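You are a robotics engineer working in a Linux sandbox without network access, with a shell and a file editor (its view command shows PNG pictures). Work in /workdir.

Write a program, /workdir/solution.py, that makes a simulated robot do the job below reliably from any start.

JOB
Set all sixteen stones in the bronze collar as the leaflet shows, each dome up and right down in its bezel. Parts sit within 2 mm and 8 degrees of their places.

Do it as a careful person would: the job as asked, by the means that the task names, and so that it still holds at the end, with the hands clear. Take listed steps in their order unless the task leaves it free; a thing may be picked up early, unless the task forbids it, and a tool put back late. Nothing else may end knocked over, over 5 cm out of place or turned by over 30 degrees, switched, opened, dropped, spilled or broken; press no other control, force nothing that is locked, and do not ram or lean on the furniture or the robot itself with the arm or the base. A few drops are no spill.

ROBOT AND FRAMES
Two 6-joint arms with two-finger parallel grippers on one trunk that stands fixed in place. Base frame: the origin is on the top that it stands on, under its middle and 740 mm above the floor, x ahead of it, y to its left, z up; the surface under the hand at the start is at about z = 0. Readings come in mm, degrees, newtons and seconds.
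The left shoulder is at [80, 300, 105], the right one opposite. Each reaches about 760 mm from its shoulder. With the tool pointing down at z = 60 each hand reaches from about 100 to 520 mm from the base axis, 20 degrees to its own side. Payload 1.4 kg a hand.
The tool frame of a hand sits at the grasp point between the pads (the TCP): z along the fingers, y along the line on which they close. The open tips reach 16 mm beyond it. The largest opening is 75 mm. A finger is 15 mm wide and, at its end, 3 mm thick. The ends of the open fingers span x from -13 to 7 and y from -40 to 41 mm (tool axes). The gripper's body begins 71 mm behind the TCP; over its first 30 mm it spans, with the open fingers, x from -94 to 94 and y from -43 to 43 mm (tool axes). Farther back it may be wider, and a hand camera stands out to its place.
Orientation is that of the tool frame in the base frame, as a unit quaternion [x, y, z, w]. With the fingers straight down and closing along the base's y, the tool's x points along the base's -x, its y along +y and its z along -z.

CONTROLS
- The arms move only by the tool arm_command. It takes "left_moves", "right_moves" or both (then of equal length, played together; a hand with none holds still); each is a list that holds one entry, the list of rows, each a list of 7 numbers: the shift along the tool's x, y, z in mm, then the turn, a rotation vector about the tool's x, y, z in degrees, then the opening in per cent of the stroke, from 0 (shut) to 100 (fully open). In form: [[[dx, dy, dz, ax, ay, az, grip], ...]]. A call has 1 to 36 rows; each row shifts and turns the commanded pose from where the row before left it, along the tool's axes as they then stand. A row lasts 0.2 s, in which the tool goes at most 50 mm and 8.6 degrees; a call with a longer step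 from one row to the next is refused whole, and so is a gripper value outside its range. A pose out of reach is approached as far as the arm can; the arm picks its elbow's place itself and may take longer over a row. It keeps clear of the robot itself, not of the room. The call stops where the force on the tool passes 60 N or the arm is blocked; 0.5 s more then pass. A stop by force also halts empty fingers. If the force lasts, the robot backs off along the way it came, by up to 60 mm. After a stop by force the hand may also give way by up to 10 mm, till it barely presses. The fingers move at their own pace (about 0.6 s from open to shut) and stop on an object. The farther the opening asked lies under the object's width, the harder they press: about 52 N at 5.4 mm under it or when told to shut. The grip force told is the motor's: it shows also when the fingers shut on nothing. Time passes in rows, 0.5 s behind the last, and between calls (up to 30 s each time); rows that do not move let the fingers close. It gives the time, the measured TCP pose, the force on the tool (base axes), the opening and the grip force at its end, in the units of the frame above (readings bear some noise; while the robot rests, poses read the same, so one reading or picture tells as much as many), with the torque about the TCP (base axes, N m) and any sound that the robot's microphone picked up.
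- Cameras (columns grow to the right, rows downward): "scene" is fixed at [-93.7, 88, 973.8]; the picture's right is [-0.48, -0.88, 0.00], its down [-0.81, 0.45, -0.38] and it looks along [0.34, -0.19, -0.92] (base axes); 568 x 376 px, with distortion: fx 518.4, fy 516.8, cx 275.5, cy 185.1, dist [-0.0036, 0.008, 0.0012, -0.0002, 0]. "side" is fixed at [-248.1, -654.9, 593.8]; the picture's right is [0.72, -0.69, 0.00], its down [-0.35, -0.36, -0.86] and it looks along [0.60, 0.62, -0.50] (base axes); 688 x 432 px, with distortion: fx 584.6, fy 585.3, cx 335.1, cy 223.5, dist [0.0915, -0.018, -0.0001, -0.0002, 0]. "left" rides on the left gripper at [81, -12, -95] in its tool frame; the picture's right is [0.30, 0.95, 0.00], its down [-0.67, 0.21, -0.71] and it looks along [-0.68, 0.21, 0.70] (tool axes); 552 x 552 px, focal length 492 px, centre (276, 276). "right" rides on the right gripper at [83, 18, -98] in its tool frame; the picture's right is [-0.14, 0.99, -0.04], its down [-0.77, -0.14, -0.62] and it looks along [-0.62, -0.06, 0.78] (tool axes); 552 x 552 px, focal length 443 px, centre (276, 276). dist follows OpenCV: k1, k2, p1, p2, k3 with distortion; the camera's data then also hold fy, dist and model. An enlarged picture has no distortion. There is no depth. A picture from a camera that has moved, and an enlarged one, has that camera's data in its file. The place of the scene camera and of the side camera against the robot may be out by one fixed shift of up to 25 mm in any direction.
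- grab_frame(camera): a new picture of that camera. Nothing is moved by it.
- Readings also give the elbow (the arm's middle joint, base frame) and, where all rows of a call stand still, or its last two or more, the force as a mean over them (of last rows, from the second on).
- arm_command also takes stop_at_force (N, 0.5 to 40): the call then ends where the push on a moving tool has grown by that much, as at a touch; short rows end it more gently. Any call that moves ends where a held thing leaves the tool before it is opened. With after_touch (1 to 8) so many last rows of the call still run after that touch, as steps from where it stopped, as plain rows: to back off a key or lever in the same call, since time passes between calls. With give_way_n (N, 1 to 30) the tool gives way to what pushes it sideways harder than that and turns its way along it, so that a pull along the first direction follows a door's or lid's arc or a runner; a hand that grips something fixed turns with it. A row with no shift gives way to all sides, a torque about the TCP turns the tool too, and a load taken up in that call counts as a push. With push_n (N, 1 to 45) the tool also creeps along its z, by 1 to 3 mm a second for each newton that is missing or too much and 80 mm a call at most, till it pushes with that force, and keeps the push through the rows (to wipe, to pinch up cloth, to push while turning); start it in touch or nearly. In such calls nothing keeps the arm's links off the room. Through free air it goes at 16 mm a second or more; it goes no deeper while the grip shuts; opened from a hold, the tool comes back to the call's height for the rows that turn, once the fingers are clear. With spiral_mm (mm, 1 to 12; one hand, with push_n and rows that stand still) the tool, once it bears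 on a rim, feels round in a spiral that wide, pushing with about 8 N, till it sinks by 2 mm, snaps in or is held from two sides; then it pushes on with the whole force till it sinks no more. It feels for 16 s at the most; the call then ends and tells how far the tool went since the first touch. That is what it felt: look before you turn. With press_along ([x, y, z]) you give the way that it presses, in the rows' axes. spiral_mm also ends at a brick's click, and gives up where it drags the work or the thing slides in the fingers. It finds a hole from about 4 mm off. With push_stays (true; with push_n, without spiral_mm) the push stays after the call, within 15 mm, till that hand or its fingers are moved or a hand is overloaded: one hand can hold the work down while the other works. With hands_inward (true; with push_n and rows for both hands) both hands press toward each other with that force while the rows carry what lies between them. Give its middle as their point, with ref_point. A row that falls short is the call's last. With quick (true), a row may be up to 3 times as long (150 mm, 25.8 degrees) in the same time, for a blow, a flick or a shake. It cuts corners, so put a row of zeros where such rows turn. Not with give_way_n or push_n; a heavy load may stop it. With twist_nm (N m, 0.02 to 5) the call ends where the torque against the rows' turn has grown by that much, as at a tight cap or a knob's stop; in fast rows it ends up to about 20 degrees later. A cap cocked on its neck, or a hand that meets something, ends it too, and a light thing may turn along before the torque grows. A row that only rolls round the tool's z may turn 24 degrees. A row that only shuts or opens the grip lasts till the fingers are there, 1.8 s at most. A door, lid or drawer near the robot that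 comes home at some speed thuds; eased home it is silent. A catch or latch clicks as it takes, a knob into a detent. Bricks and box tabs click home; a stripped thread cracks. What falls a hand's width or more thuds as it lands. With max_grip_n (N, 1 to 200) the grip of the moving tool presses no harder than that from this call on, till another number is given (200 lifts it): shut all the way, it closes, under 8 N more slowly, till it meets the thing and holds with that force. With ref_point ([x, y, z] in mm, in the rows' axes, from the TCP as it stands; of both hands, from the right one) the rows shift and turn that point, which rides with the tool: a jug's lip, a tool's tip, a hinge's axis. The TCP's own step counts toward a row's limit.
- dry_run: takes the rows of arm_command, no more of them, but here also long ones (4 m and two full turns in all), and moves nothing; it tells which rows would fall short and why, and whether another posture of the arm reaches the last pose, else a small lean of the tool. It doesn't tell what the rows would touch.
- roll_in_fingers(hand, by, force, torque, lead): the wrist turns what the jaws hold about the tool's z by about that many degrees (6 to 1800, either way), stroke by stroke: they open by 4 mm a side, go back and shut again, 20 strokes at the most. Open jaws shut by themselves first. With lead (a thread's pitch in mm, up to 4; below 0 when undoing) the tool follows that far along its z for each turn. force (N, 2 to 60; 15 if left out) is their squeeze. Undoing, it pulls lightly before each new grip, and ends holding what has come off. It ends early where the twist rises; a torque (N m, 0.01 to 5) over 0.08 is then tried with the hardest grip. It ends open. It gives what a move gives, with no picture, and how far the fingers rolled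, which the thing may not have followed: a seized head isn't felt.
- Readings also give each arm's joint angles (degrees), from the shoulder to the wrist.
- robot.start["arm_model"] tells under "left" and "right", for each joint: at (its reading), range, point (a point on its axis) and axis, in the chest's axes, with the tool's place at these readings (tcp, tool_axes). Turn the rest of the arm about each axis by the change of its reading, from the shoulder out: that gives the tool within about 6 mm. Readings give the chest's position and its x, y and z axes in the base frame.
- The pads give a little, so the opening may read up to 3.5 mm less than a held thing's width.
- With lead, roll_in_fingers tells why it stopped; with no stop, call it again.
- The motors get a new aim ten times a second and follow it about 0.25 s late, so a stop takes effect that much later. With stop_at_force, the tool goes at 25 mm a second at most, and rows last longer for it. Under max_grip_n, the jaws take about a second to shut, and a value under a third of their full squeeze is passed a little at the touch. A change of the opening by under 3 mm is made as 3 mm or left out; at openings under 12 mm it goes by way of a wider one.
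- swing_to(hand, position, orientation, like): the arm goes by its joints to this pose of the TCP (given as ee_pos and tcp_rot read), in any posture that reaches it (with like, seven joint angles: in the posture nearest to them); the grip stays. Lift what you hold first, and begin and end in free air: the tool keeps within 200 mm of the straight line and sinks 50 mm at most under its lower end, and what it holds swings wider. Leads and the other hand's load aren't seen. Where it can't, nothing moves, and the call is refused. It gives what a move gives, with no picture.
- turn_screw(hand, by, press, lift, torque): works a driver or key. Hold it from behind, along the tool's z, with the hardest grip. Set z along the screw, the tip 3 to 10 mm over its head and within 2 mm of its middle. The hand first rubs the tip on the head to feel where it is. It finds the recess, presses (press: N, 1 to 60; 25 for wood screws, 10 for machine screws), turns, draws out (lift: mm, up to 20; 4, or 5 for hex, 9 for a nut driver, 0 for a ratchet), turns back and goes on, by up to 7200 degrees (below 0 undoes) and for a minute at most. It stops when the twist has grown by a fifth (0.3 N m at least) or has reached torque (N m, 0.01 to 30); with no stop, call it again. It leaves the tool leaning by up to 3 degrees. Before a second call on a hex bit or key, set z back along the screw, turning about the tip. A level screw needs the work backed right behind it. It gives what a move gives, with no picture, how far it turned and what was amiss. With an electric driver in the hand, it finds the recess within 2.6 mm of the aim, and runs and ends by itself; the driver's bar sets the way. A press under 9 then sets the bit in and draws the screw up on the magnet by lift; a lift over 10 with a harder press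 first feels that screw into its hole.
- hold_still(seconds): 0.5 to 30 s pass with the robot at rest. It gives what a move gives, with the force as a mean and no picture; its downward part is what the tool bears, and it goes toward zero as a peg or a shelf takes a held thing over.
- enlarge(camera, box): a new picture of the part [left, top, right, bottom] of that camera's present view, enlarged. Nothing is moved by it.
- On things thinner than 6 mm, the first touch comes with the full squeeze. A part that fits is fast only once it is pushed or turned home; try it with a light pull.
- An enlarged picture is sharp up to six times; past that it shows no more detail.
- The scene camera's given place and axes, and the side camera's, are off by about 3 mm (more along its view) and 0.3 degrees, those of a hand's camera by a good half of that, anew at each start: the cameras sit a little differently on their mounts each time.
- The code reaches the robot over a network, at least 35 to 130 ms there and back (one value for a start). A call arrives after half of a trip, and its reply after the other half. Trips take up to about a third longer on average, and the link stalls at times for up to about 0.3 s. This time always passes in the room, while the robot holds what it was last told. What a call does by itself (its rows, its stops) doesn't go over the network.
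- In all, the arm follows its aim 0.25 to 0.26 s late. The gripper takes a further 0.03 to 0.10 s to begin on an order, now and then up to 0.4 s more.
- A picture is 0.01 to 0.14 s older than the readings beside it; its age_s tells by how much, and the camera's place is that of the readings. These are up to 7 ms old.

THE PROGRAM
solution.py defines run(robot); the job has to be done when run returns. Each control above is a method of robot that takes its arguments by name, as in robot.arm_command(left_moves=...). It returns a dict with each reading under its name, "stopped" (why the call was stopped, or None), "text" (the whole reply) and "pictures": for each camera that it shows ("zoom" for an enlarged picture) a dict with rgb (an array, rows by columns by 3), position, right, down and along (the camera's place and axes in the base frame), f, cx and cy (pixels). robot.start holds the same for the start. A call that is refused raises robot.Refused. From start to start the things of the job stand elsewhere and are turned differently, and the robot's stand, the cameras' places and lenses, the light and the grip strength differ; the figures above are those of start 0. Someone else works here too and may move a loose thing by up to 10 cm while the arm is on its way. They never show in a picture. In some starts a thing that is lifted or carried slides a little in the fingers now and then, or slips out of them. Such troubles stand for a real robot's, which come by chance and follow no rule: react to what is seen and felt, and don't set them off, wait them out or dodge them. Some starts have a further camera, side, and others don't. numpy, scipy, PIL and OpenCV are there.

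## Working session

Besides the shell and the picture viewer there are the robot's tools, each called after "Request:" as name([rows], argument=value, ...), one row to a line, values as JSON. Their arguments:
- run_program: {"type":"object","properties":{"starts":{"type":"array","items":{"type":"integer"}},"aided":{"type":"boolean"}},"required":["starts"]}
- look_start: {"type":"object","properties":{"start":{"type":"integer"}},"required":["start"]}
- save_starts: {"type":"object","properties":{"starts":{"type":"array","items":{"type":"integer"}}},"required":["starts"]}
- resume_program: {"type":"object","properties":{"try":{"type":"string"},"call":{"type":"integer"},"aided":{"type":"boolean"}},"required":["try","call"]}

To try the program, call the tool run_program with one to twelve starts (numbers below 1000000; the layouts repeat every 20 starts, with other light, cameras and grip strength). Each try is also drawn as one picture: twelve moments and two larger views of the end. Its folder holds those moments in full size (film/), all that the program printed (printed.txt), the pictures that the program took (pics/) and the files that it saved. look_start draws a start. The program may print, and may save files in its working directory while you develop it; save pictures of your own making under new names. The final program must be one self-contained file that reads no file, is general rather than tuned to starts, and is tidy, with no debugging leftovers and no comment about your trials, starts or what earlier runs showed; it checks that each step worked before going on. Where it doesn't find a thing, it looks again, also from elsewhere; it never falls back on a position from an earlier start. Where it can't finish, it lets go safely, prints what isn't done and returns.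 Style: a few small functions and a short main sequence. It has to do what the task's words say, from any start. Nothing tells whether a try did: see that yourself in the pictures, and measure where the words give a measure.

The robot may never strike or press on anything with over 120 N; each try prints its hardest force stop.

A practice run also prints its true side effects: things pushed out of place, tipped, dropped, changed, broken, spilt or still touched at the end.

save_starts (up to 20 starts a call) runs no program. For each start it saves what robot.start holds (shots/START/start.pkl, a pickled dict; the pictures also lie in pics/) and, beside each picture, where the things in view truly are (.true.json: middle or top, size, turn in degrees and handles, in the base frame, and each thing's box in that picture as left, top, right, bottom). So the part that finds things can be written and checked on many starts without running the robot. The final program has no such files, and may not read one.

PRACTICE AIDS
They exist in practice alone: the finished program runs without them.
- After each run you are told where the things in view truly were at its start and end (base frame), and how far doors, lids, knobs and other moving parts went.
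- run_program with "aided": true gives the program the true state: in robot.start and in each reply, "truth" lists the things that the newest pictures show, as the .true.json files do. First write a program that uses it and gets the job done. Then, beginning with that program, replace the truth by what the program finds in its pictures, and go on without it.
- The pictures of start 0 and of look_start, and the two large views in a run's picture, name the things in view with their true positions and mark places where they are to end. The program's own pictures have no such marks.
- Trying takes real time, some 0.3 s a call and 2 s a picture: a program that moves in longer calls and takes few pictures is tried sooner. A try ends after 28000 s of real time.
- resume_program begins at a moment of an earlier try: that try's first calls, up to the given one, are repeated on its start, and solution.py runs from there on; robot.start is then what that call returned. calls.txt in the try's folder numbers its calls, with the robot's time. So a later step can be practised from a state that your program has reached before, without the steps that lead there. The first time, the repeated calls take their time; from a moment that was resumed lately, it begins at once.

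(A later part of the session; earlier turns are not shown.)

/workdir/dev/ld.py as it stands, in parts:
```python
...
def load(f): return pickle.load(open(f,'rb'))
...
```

View /workdir/out/final_a.jpg

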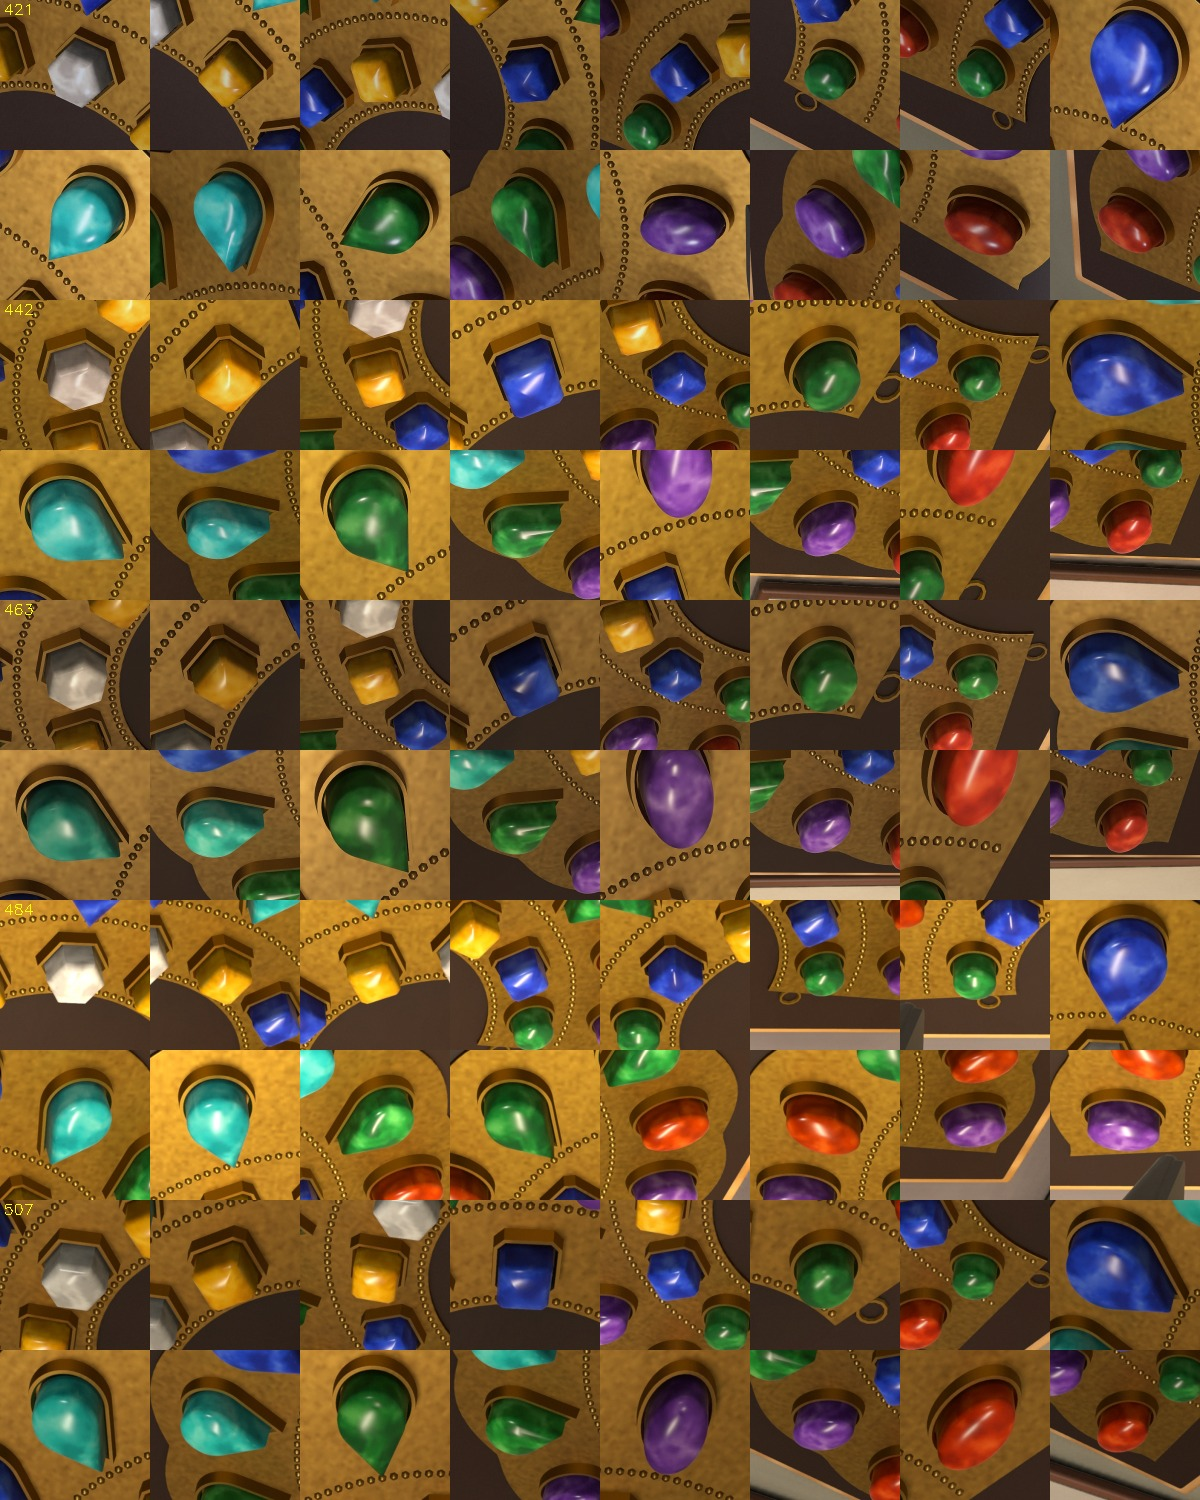

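View /workdir/out/final_b.jpg

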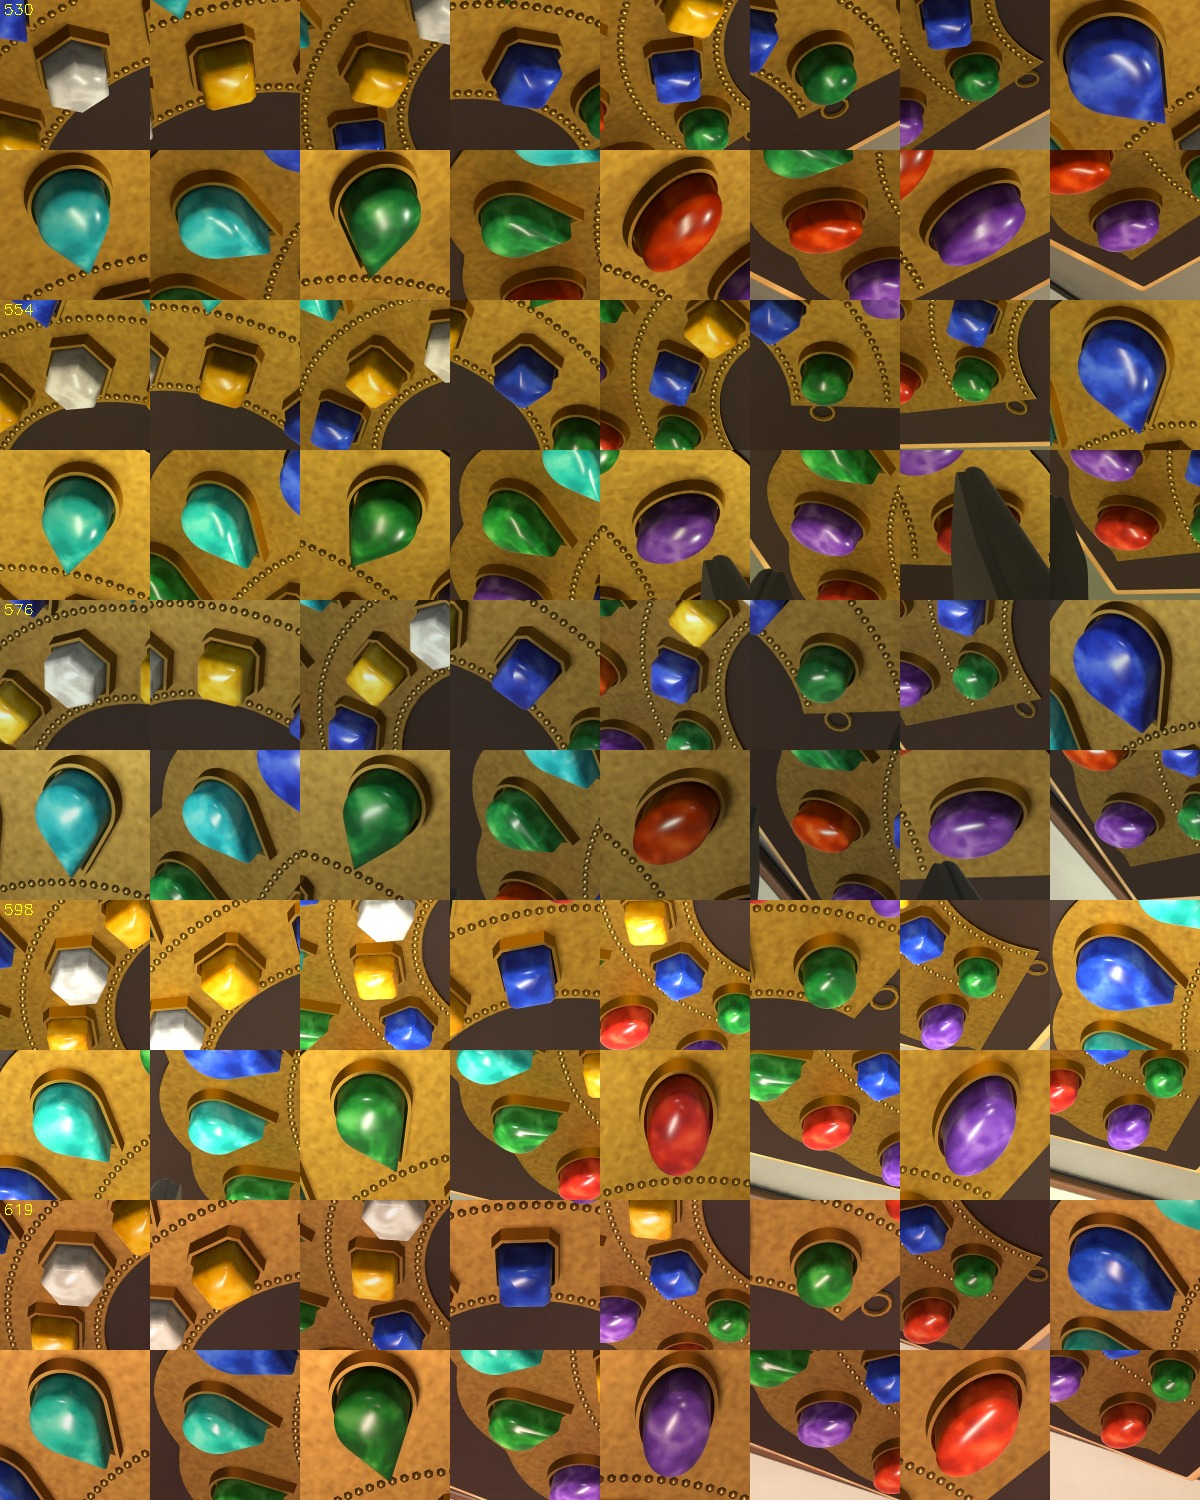

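```bash
cd /workdir && cat dev/final.py && ls dev && ls runs | tail -20 && ls runs/037_start421 | head -20
```

```text
"""Montage of the last full pass of close-ups (16 stones) of each run."""
import sys, glob, cv2, numpy as np
size = int(sys.argv[1]); which = int(sys.argv[2]); rows = []
for run in sys.argv[3:]:
    F = sorted(glob.glob('/workdir/runs/%s/pics/*zoom.png' % run), key=lambda p: int(p.split('/')[-1][:-9]))
    C = [int(l.split()[0]) for l in open('/workdir/runs/%s/calls.txt' % run) if 'enlarge' in l][-len(F):]
    groups = [[0]]
    for i in range(1, len(C)):
        (groups[-1].append(i) if C[i] == C[i-1] + 1 else groups.append([i]))
    big = [g for g in groups if len(g) >= 16]
    print(run, [(C[g[0]], len(g)) for g in big], 'extra views after:', len(C) - 1 - big[-1][-1])
    g = big[which][-16:]
    ims = []
    for i in g:
        im = cv2.imread(F[i]); h = im.shape[0]; m = int(h * 0.14)
        ims.append(cv2.resize(im[m:h-m, m:h-m], (size, size), interpolation=cv2.INTER_AREA))
    cv2.putText(ims[0], run[-3:], (3, 14), 0, .5, (0, 255, 255), 1)
    rows += [np.hstack(ims[:8]), np.hstack(ims[8:])]
cv2.imwrite('/workdir/out/final.jpg', np.vstack(rows), [1, 92])
__pycache__
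base.py
collar.py
core.py
cre.py
ed.py
exp_ctrl.py
final.py
hook.py
ld.py
looks.py
mont.py
pics.py
raw.py
reg.py
seg.sh
show.py
sol_fault.py
sol_hook.py
sum.sh
t1.py
t10.py
t11.py
t12.py
t13.py
t14.py
t15.py
t16.py
t17.py
t18.py
t19.py
t2.py
t20.py
t21.py
t22.py
t23.py
t24.py
t25.py
t26.py
t27.py
t28.py
t29.py
t3.py
t30.py
t4.py
t40.py
t41.py
t42.py
t43.py
t44.py
t45.py
t46.py
t47.py
t48.py
t49.py
t5.py
t50.py
t51.py
t52.py
t53.py
t54.py
t55.py
t56.py
t57.py
t58.py
t59.py
t6.py
t60.py
t61.py
t62.py
t63.py
t64.py
t65.py
t66.py
t67.py
t68.py
t69.py
t7.py
t70.py
t71.py
t72.py
t73.py
t74.py
t75.py
t76.py
t77.py
t78.py
t8.py
t9.py
035_start314
035_start315
035_start316
035_start317
035_start318
035_start319
036_start229
036_start251
036_start308
036_start312
037_start421
037_start442
037_start463
037_start484
037_start507
037_start530
037_start554
037_start576
037_start598
037_start619
calls.txt
film
film.png
pics
printed.txt
solution.py
```

```bash
cd /workdir && python dev/final.py 170 -2 037_start442 037_start463 037_start554 && cp out/final.jpg out/final_c.jpg; for r in runs/037_*; do echo "== $r"; cmp $r/solution.py solution.py; cat $r/printed.txt | tail -8; done; ls runs/037_start421/film runs/037_start421/pics | head -60; grep -n "leaflet" solution.py | head -40
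```

```text
037_start442 [(1793, 17), (1815, 17)] extra views after: 0
037_start463 [(1229, 17), (1252, 17)] extra views after: 6
037_start554 [(1218, 17), (1241, 17)] extra views after: 6
== runs/037_start421
All sixteen stones are set.
== runs/037_start442
calibrate: the left arm could not be calibrated
All sixteen stones are set.
== runs/037_start463
All sixteen stones are set.
== runs/037_start484
All sixteen stones are set.
== runs/037_start507
All sixteen stones are set.
== runs/037_start530
All sixteen stones are set.
== runs/037_start554
All sixteen stones are set.
== runs/037_start576
All sixteen stones are set.
== runs/037_start598
amber square: the stone no longer lies as it did
All sixteen stones are set.
== runs/037_start619
carnelian oval: the stone no longer lies as it did
All sixteen stones are set.
runs/037_start421/film:
00_0s.png
01_48s.png
02_96s.png
03_165s.png
04_268s.png
05_420s.png
06_655s.png
07_813s.png
08_1005s.png
09_1236s.png
10_1523s.png
11_1804s.png

runs/037_start421/pics:
000_left.json
000_left.png
000_right.json
000_right.png
000_scene.json
000_scene.png
000_side.json
000_side.png
007_zoom.json
007_zoom.png
012_zoom.json
012_zoom.png
016_zoom.json
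016_zoom.png
021_zoom.json
021_zoom.png
026_zoom.json
026_zoom.png
030_zoom.json
030_zoom.png
035_zoom.json
035_zoom.png
040_zoom.json
040_zoom.png
044_zoom.json
044_zoom.png
049_zoom.json
049_zoom.png
054_zoom.json
054_zoom.png
059_zoom.json
059_zoom.png
063_zoom.json
063_zoom.png
069_zoom.json
069_zoom.png
070_zoom.json
070_zoom.png
074_zoom.json
074_zoom.png
075_zoom.json
075_zoom.png
084_zoom.json
084_zoom.png
089_zoom.json
1:"""Set sixteen stones in the bronze collar as the leaflet shows.
3:Both arms are calibrated against the collar's outline, the leaflet is read, and each stone
203:# The leaflet's steps, from the middle of each row outward: cut, radius and angle of the bezels.
640:    """What is known of the bench; the leaflet is given a wide berth until it has been seen."""
646:        self.leaflet = box(shift(400, 0, 0) @ turn(Y, 20), (0, -270, 0), (200, 270, 400))
669:        """The leaflet, the walls, the mast and the feet of the arms."""
673:        return [self.leaflet, *WALLS, *mast, *feet]
1089:# ---------------------------------------------------------------- the leaflet
1098:def locate_leaflet(scene, views):
1168:def read_leaflet(scene):
1169:    """Find the leaflet, balance the cameras on its paper, and read which stone goes where, and when."""
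1177:        sheet = locate_leaflet(scene, views[-6:])
1184:            scene.leaflet = box(sheet, (-LEAFLET_WIDTH / 2 - 3, -10, -150), (LEAFLET_WIDTH / 2 + 3, LEAFLET_HEIGHT, 3))
1186:    raise Trouble("the leaflet could not be read")
1274:    view.hide_boxes([scene.block(), scene.leaflet, *scene.trays], away, scene.ground([point])[0, Z] + 3)
1834:    done = all(insist(step, scene) for step in (make_room, calibrate, read_leaflet, take_stock, set_all))
```

View /workdir/out/final_c.jpg

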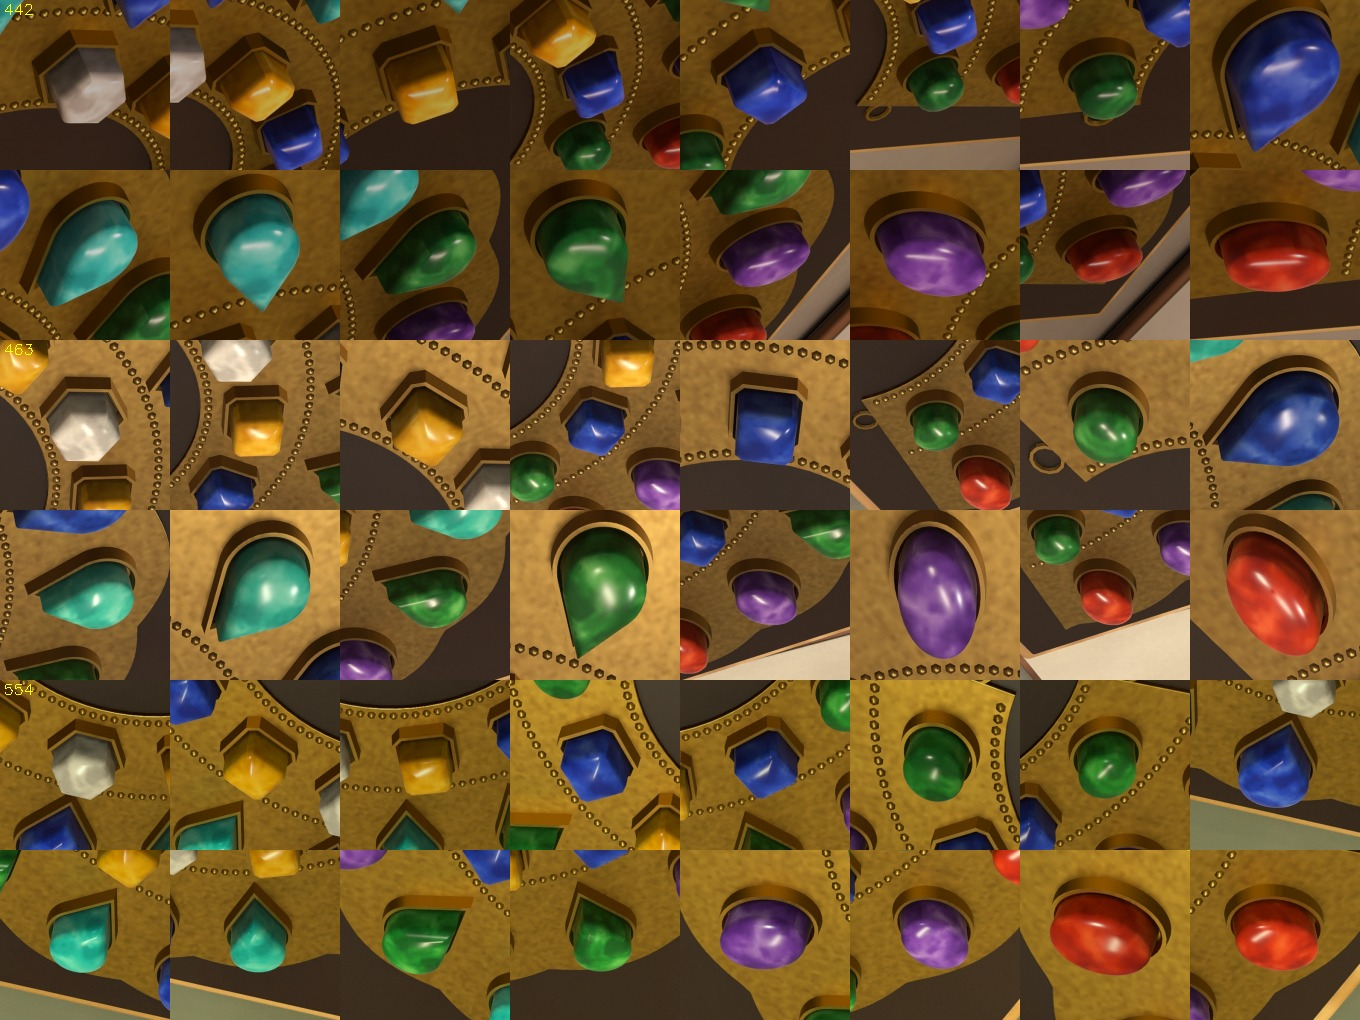

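```bash
cd /workdir && sed -n 200,222p solution.py; sed -n 1089,1190p solution.py; ls runs/037_start421/pics/*.png | sort -t/ -k4 -n | head -70 | xargs -n1 basename | tr '\n' ' '; cat runs/037_start421/pics/069_zoom.json
```

```text
DROP = Cut("drop", drop_outline(17.9, 25.9), 1)
LARGE_DROP = Cut("large drop", drop_outline(22.9, 31.35), 1)

# The leaflet's steps, from the middle of each row outward: cut, radius and angle of the bezels.
STEPS = ((HEXAGON, 67, 0), (SQUARE, 67, 27), (SQUARE, 67, 54), (ROUND, 67, 81), (LARGE_DROP, 105, 0),
         (DROP, 105, 21), (DROP, 105, 42), (OVAL, 105, 63), (OVAL, 105, 84))
# Hue, its spread, and least saturation of the coloured kinds; howlite is white, the fingers' rubber dark.
KINDS = {"carnelian": (4, 17, 0.55), "amber": (42, 12, 0.56), "malachite": (128, 30, 0.33),
         "turquoise": (181, 22, 0.33), "lapis": (229, 17, 0.42), "amethyst": (273, 25, 0.32)}
HOWLITE, RUBBER = "howlite", "rubber"


# ---------------------------------------------------------------- pictures

def camera_pose(picture):
    axes = np.column_stack([picture["right"], picture["down"], picture["along"]])
    return pose(Rotation.from_matrix(axes).as_matrix(), picture["position"])


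def sample(image, uv, outside=0):
    uv = (uv - 0.5).astype(np.float32)
    return cv2.remap(image, uv[..., 0], uv[..., 1], cv2.INTER_LINEAR, borderValue=outside)

# ---------------------------------------------------------------- the leaflet

LEAFLET_WIDTH, LEAFLET_HEIGHT, LEAFLET_LEAN = 420, 300, 30
# On the sheet, from the middle of its lower edge: each panel's top left corner, and the plan in the last one.
PANELS = np.array([(-202 + 101 * column, 271 - 88 * row) for row in range(3) for column in range(4)])
STEP_ICON, PLAN_ORIGIN, PLAN_SCALE = np.array([90.2, -9.0]), np.array([151.7, 62.0]), 0.32
LEAFLET_LOOKS = ((0, 110), (110, 70), (110, 220), (-60, 200))


def locate_leaflet(scene, views):
    """The sheet's pose, from the pattern of its panels."""
    xs, ys = np.arange(-500, 500, 2.0), np.arange(0, 272, 2.0)
    pattern = np.zeros((len(ys), LEAFLET_WIDTH // 2 + 1), np.float32)
    for number, (x, y) in enumerate((PANELS + (LEAFLET_WIDTH // 2, 0)) // 2):
        y += 3 * (number >= 10)
        pattern[y - 41:y - 11, x + 3:x + 49] = 2 if number in (0, 10, 11) else 1
    pattern -= pattern.mean()
    levels = [np.log(view.rgb[..., 2] + 10) for view in views]
    inks = [(ndimage.grey_closing(level, 120) - level) * (1 - view.hidden) for view, level in zip(views, levels)]

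    def match(x, yaw):
        sheet = shift(x, 0, scene.table() + 2) @ turn(Z, yaw - 90) @ turn(X, 90 - LEAFLET_LEAN)
        ink = sum(view.flatten(ink, sheet, xs, ys) for view, ink in zip(views, inks))
        scores = cv2.matchTemplate(ink, pattern, cv2.TM_CCORR)[0]
        return scores.max(), x, yaw, sheet @ shift(xs[scores.argmax()] + LEAFLET_WIDTH / 2, 0, 0)

    x, yaw = 470, 0
    for step, count in ((14, 7), (4, 3), (1, 3)):
        steps = step * np.arange(-count, count + 1)
        _, x, yaw, sheet = max((match(x + a, yaw + b / 5) for a, b in product(steps, steps)), key=lambda m: m[0])
    return sheet


def printed_kind(view, point, size):
    """The kind of stone whose colour is printed at a point; None if the point isn't in view."""
    uv = view.project(point) + view.px_per_mm(point) * size * grid(*[np.linspace(-1, 1, 5)] * 2)[None]
    if not view.shows(uv).all():
        return None
    hue, saturation, _ = cv2.cvtColor(np.median(sample(view.rgb, uv), 1)[None], cv2.COLOR_RGB2HSV)[0, 0]
    nearest = min(KINDS, key=lambda kind: abs((hue - KINDS[kind][0] + 180) % 360 - 180))
    return nearest if saturation > 0.25 else HOWLITE


def step_kind(views, sheet, panel):
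    """The kind of stone that most views show in a step's corner, each of which may be placed a little off."""
    votes = []
    for view in views:
        kinds = [printed_kind(view, apply(sheet, lifted(panel + STEP_ICON + (x, 0))), 2) for x in range(-10, 11, 2)]
        commonest = max(KINDS, key=kinds.count)
        if kinds.count(commonest) > 2:
            votes.append(commonest)
        elif all(kinds):
            votes.append(HOWLITE)
    return max(votes, key=votes.count, default=None)


def printed_bezels(scene, close, steps, sheet):
    """The bezels in the order of the steps; empty unless the steps' kinds agree with the plan in the close view."""
    _, _, drawn = next(match_collar(close, sheet @ shift(*PLAN_ORIGIN, 0), 68, 1, [(PLAN_SCALE, 0)]))
    plan, ordered = [], []
    for cut, radius, angle in STEPS:
        for angle in sorted({angle, -angle}):
            kind = printed_kind(close, apply(drawn, lifted(PLAN_SCALE * polar(radius, angle))), 1)
            plan.append(Bezel(kind, cut, turn(Z, angle) @ shift(0, -radius * scene.scale, HALF_HEIGHT * scene.scale)))
    for (cut, _, angle), kind in zip(STEPS, steps):
        step = [bezel for bezel in plan if kind and (bezel.kind, bezel.cut) == (kind, cut) and bezel not in ordered]
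        if len(step) != (2 if angle else 1):
            return []
        ordered += step
    return ordered


def paper_tint(view, sheet):
    xs, ys = np.arange(-LEAFLET_WIDTH / 2, LEAFLET_WIDTH / 2, 2), np.arange(0, LEAFLET_HEIGHT, 2)
    pixels = view.flatten(cv2.blur(view.rgb, (3, 3)), sheet, xs, ys).reshape(-1, 3) + 1
    white = np.median(pixels[pixels.min(1) >= np.percentile(pixels.min(1), 85)], 0)
    return white / white.mean()


def read_leaflet(scene):
    """Find the leaflet, balance the cameras on its paper, and read which stone goes where, and when."""
    views, plans = [], []
    sheet = shift(470, -20, 0) @ turn(Z, -90) @ turn(X, 90 - LEAFLET_LEAN)
    for aside, target, arm in product((0.35, 0.6, 0.1), LEAFLET_LOOKS, scene.arms[::-1]):
        point, side = apply(sheet, lifted(target)), toward((-1, aside * arm.side, 0.5))
        if not any(aim_camera(scene, arm, point, reach, side) for reach in (480, 420)):
            continue
        views.append(arm.look())
        sheet = locate_leaflet(scene, views[-6:])
        tint = paper_tint(views[-1], sheet)
        arm.white, views[-1].rgb = arm.white * tint, views[-1].rgb / tint
        plans.append(arm.look(apply(sheet, lifted(PLAN_ORIGIN)), 80))
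        steps = [step_kind(views, sheet, panel) for panel in PANELS[1:1 + len(STEPS)]]
        scene.bezels = max((printed_bezels(scene, plan, steps, sheet) for plan in plans), key=len)
        if scene.bezels and len(views) > 1:
            scene.leaflet = box(sheet, (-LEAFLET_WIDTH / 2 - 3, -10, -150), (LEAFLET_WIDTH / 2 + 3, LEAFLET_HEIGHT, 3))
            return
    raise Trouble("the leaflet could not be read")


# ---------------------------------------------------------------- finding the stones

000_left.png 000_right.png 000_scene.png 000_side.png 007_zoom.png 012_zoom.png 016_zoom.png 021_zoom.png 026_zoom.png 030_zoom.png 035_zoom.png 040_zoom.png 044_zoom.png 049_zoom.png 054_zoom.png 059_zoom.png 063_zoom.png 069_zoom.png 070_zoom.png 074_zoom.png 075_zoom.png 084_zoom.png 089_zoom.png 093_zoom.png 099_zoom.png 103_zoom.png 108_zoom.png 112_zoom.png 117_zoom.png 121_zoom.png 126_zoom.png 130_zoom.png 135_zoom.png 139_zoom.png 144_zoom.png 145_zoom.png 149_zoom.png 150_zoom.png 155_zoom.png 156_zoom.png 163_zoom.png 164_zoom.png 171_zoom.png 172_zoom.png 177_zoom.png 181_zoom.png 188_zoom.png 195_zoom.png 199_zoom.png 206_zoom.png 210_zoom.png 219_zoom.png 225_zoom.png 232_zoom.png 236_zoom.png 241_zoom.png 245_zoom.png 249_zoom.png 253_zoom.png 258_zoom.png 262_zoom.png 266_zoom.png 270_zoom.png 277_zoom.png 281_zoom.png 285_zoom.png 292_zoom.png 299_zoom.png 305_zoom.png 312_zoom.png {"position": [119.7, 381.4, 233.3], "right": [-0.2192, 0.9686, -0.1173], "down": [0.5609, 0.2236, 0.7971], "along": [0.7983, 0.109, -0.5924], "f": 3158.2, "cx": -756.0, "cy": 558.0, "age_s": 0.053}
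```

View /workdir/runs/037_start421/film.png

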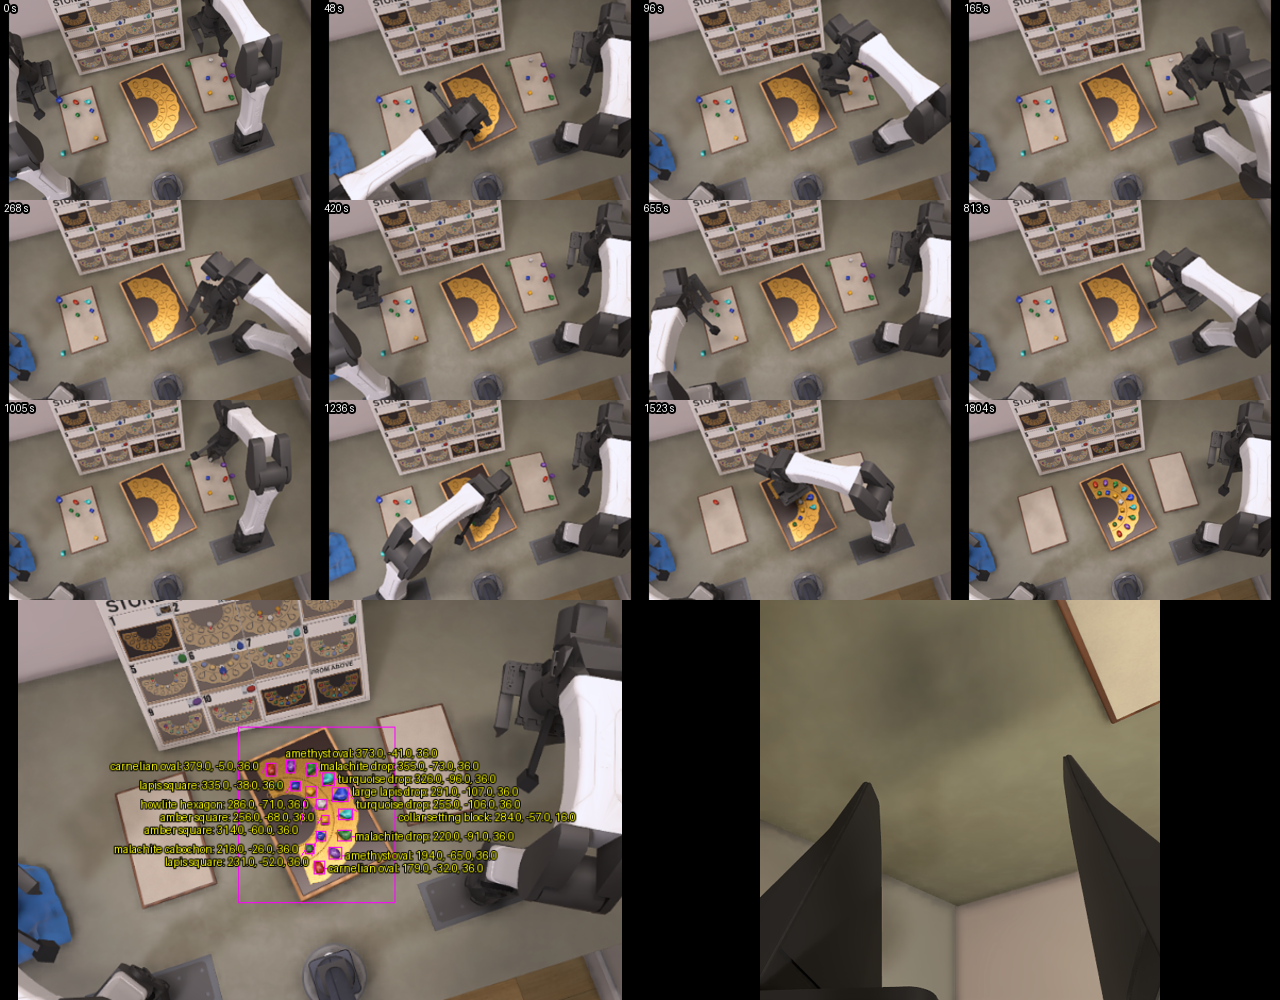

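```bash
cd /workdir && cat > dev/plans.py <<'E'
import glob, cv2, json, numpy as np
ims=[]
for run in sorted(glob.glob('runs/037_*')):
    F=sorted(glob.glob(run+'/pics/*zoom.png'),key=lambda p:int(p.split('/')[-1][:-9]))
    N=[int(p.split('/')[-1][:-9]) for p in F]
    c=[]
    for i in range(1,len(F)):
        if N[i]==N[i-1]+1:
            a=json.load(open(F[i-1][:-4]+'.json')); b=json.load(open(F[i][:-4]+'.json'))
            if b['along'][2]>-0.55 and b['along'][0]>0.6 and b['f']>a['f']*1.5: c.append(i)
    print(run,[N[i] for i in c][:8])
    im=cv2.resize(cv2.imread(F[c[0]]),(330,330),interpolation=cv2.INTER_AREA)
    cv2.putText(im,run[-3:],(3,20),0,.7,(0,0,255),2); ims.append(im)
cv2.imwrite('out/plans.jpg',np.vstack([np.hstack(ims[:5]),np.hstack(ims[5:])]),[1,93])
E
python dev/plans.py
```

```text
runs/037_start421 [156, 164, 172, 1472]
runs/037_start442 [212, 220, 228, 236, 1863]
runs/037_start463 [154, 162, 1338]
runs/037_start484 [156, 164, 1283, 1288, 1300]
runs/037_start507 [168, 176, 1491]
runs/037_start530 [156, 164, 1235]
runs/037_start554 [155, 163, 171, 179]
runs/037_start576 [165, 173, 181, 1483]
runs/037_start598 [155, 163, 171]
runs/037_start619 [159, 167, 175, 183, 1421, 1431]
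```

View /workdir/out/plans.jpg

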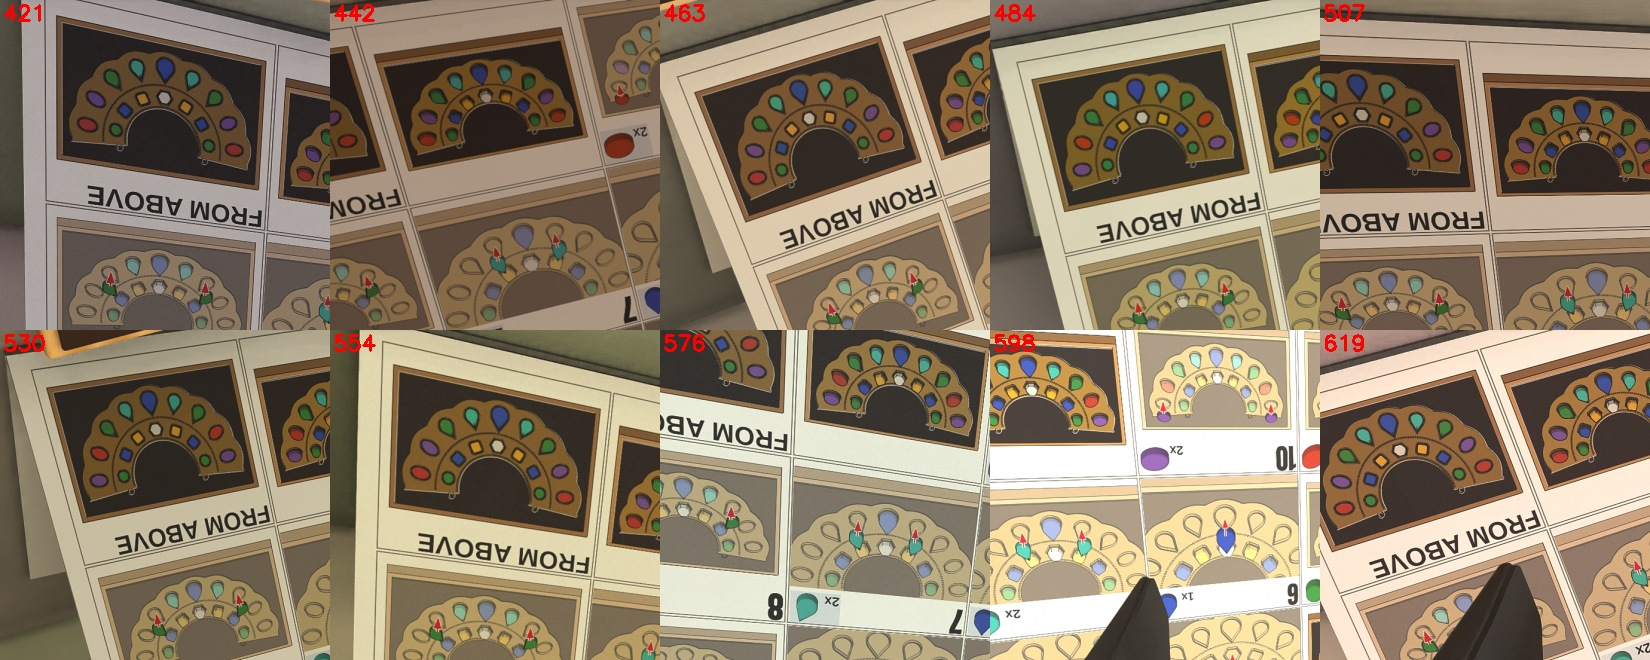

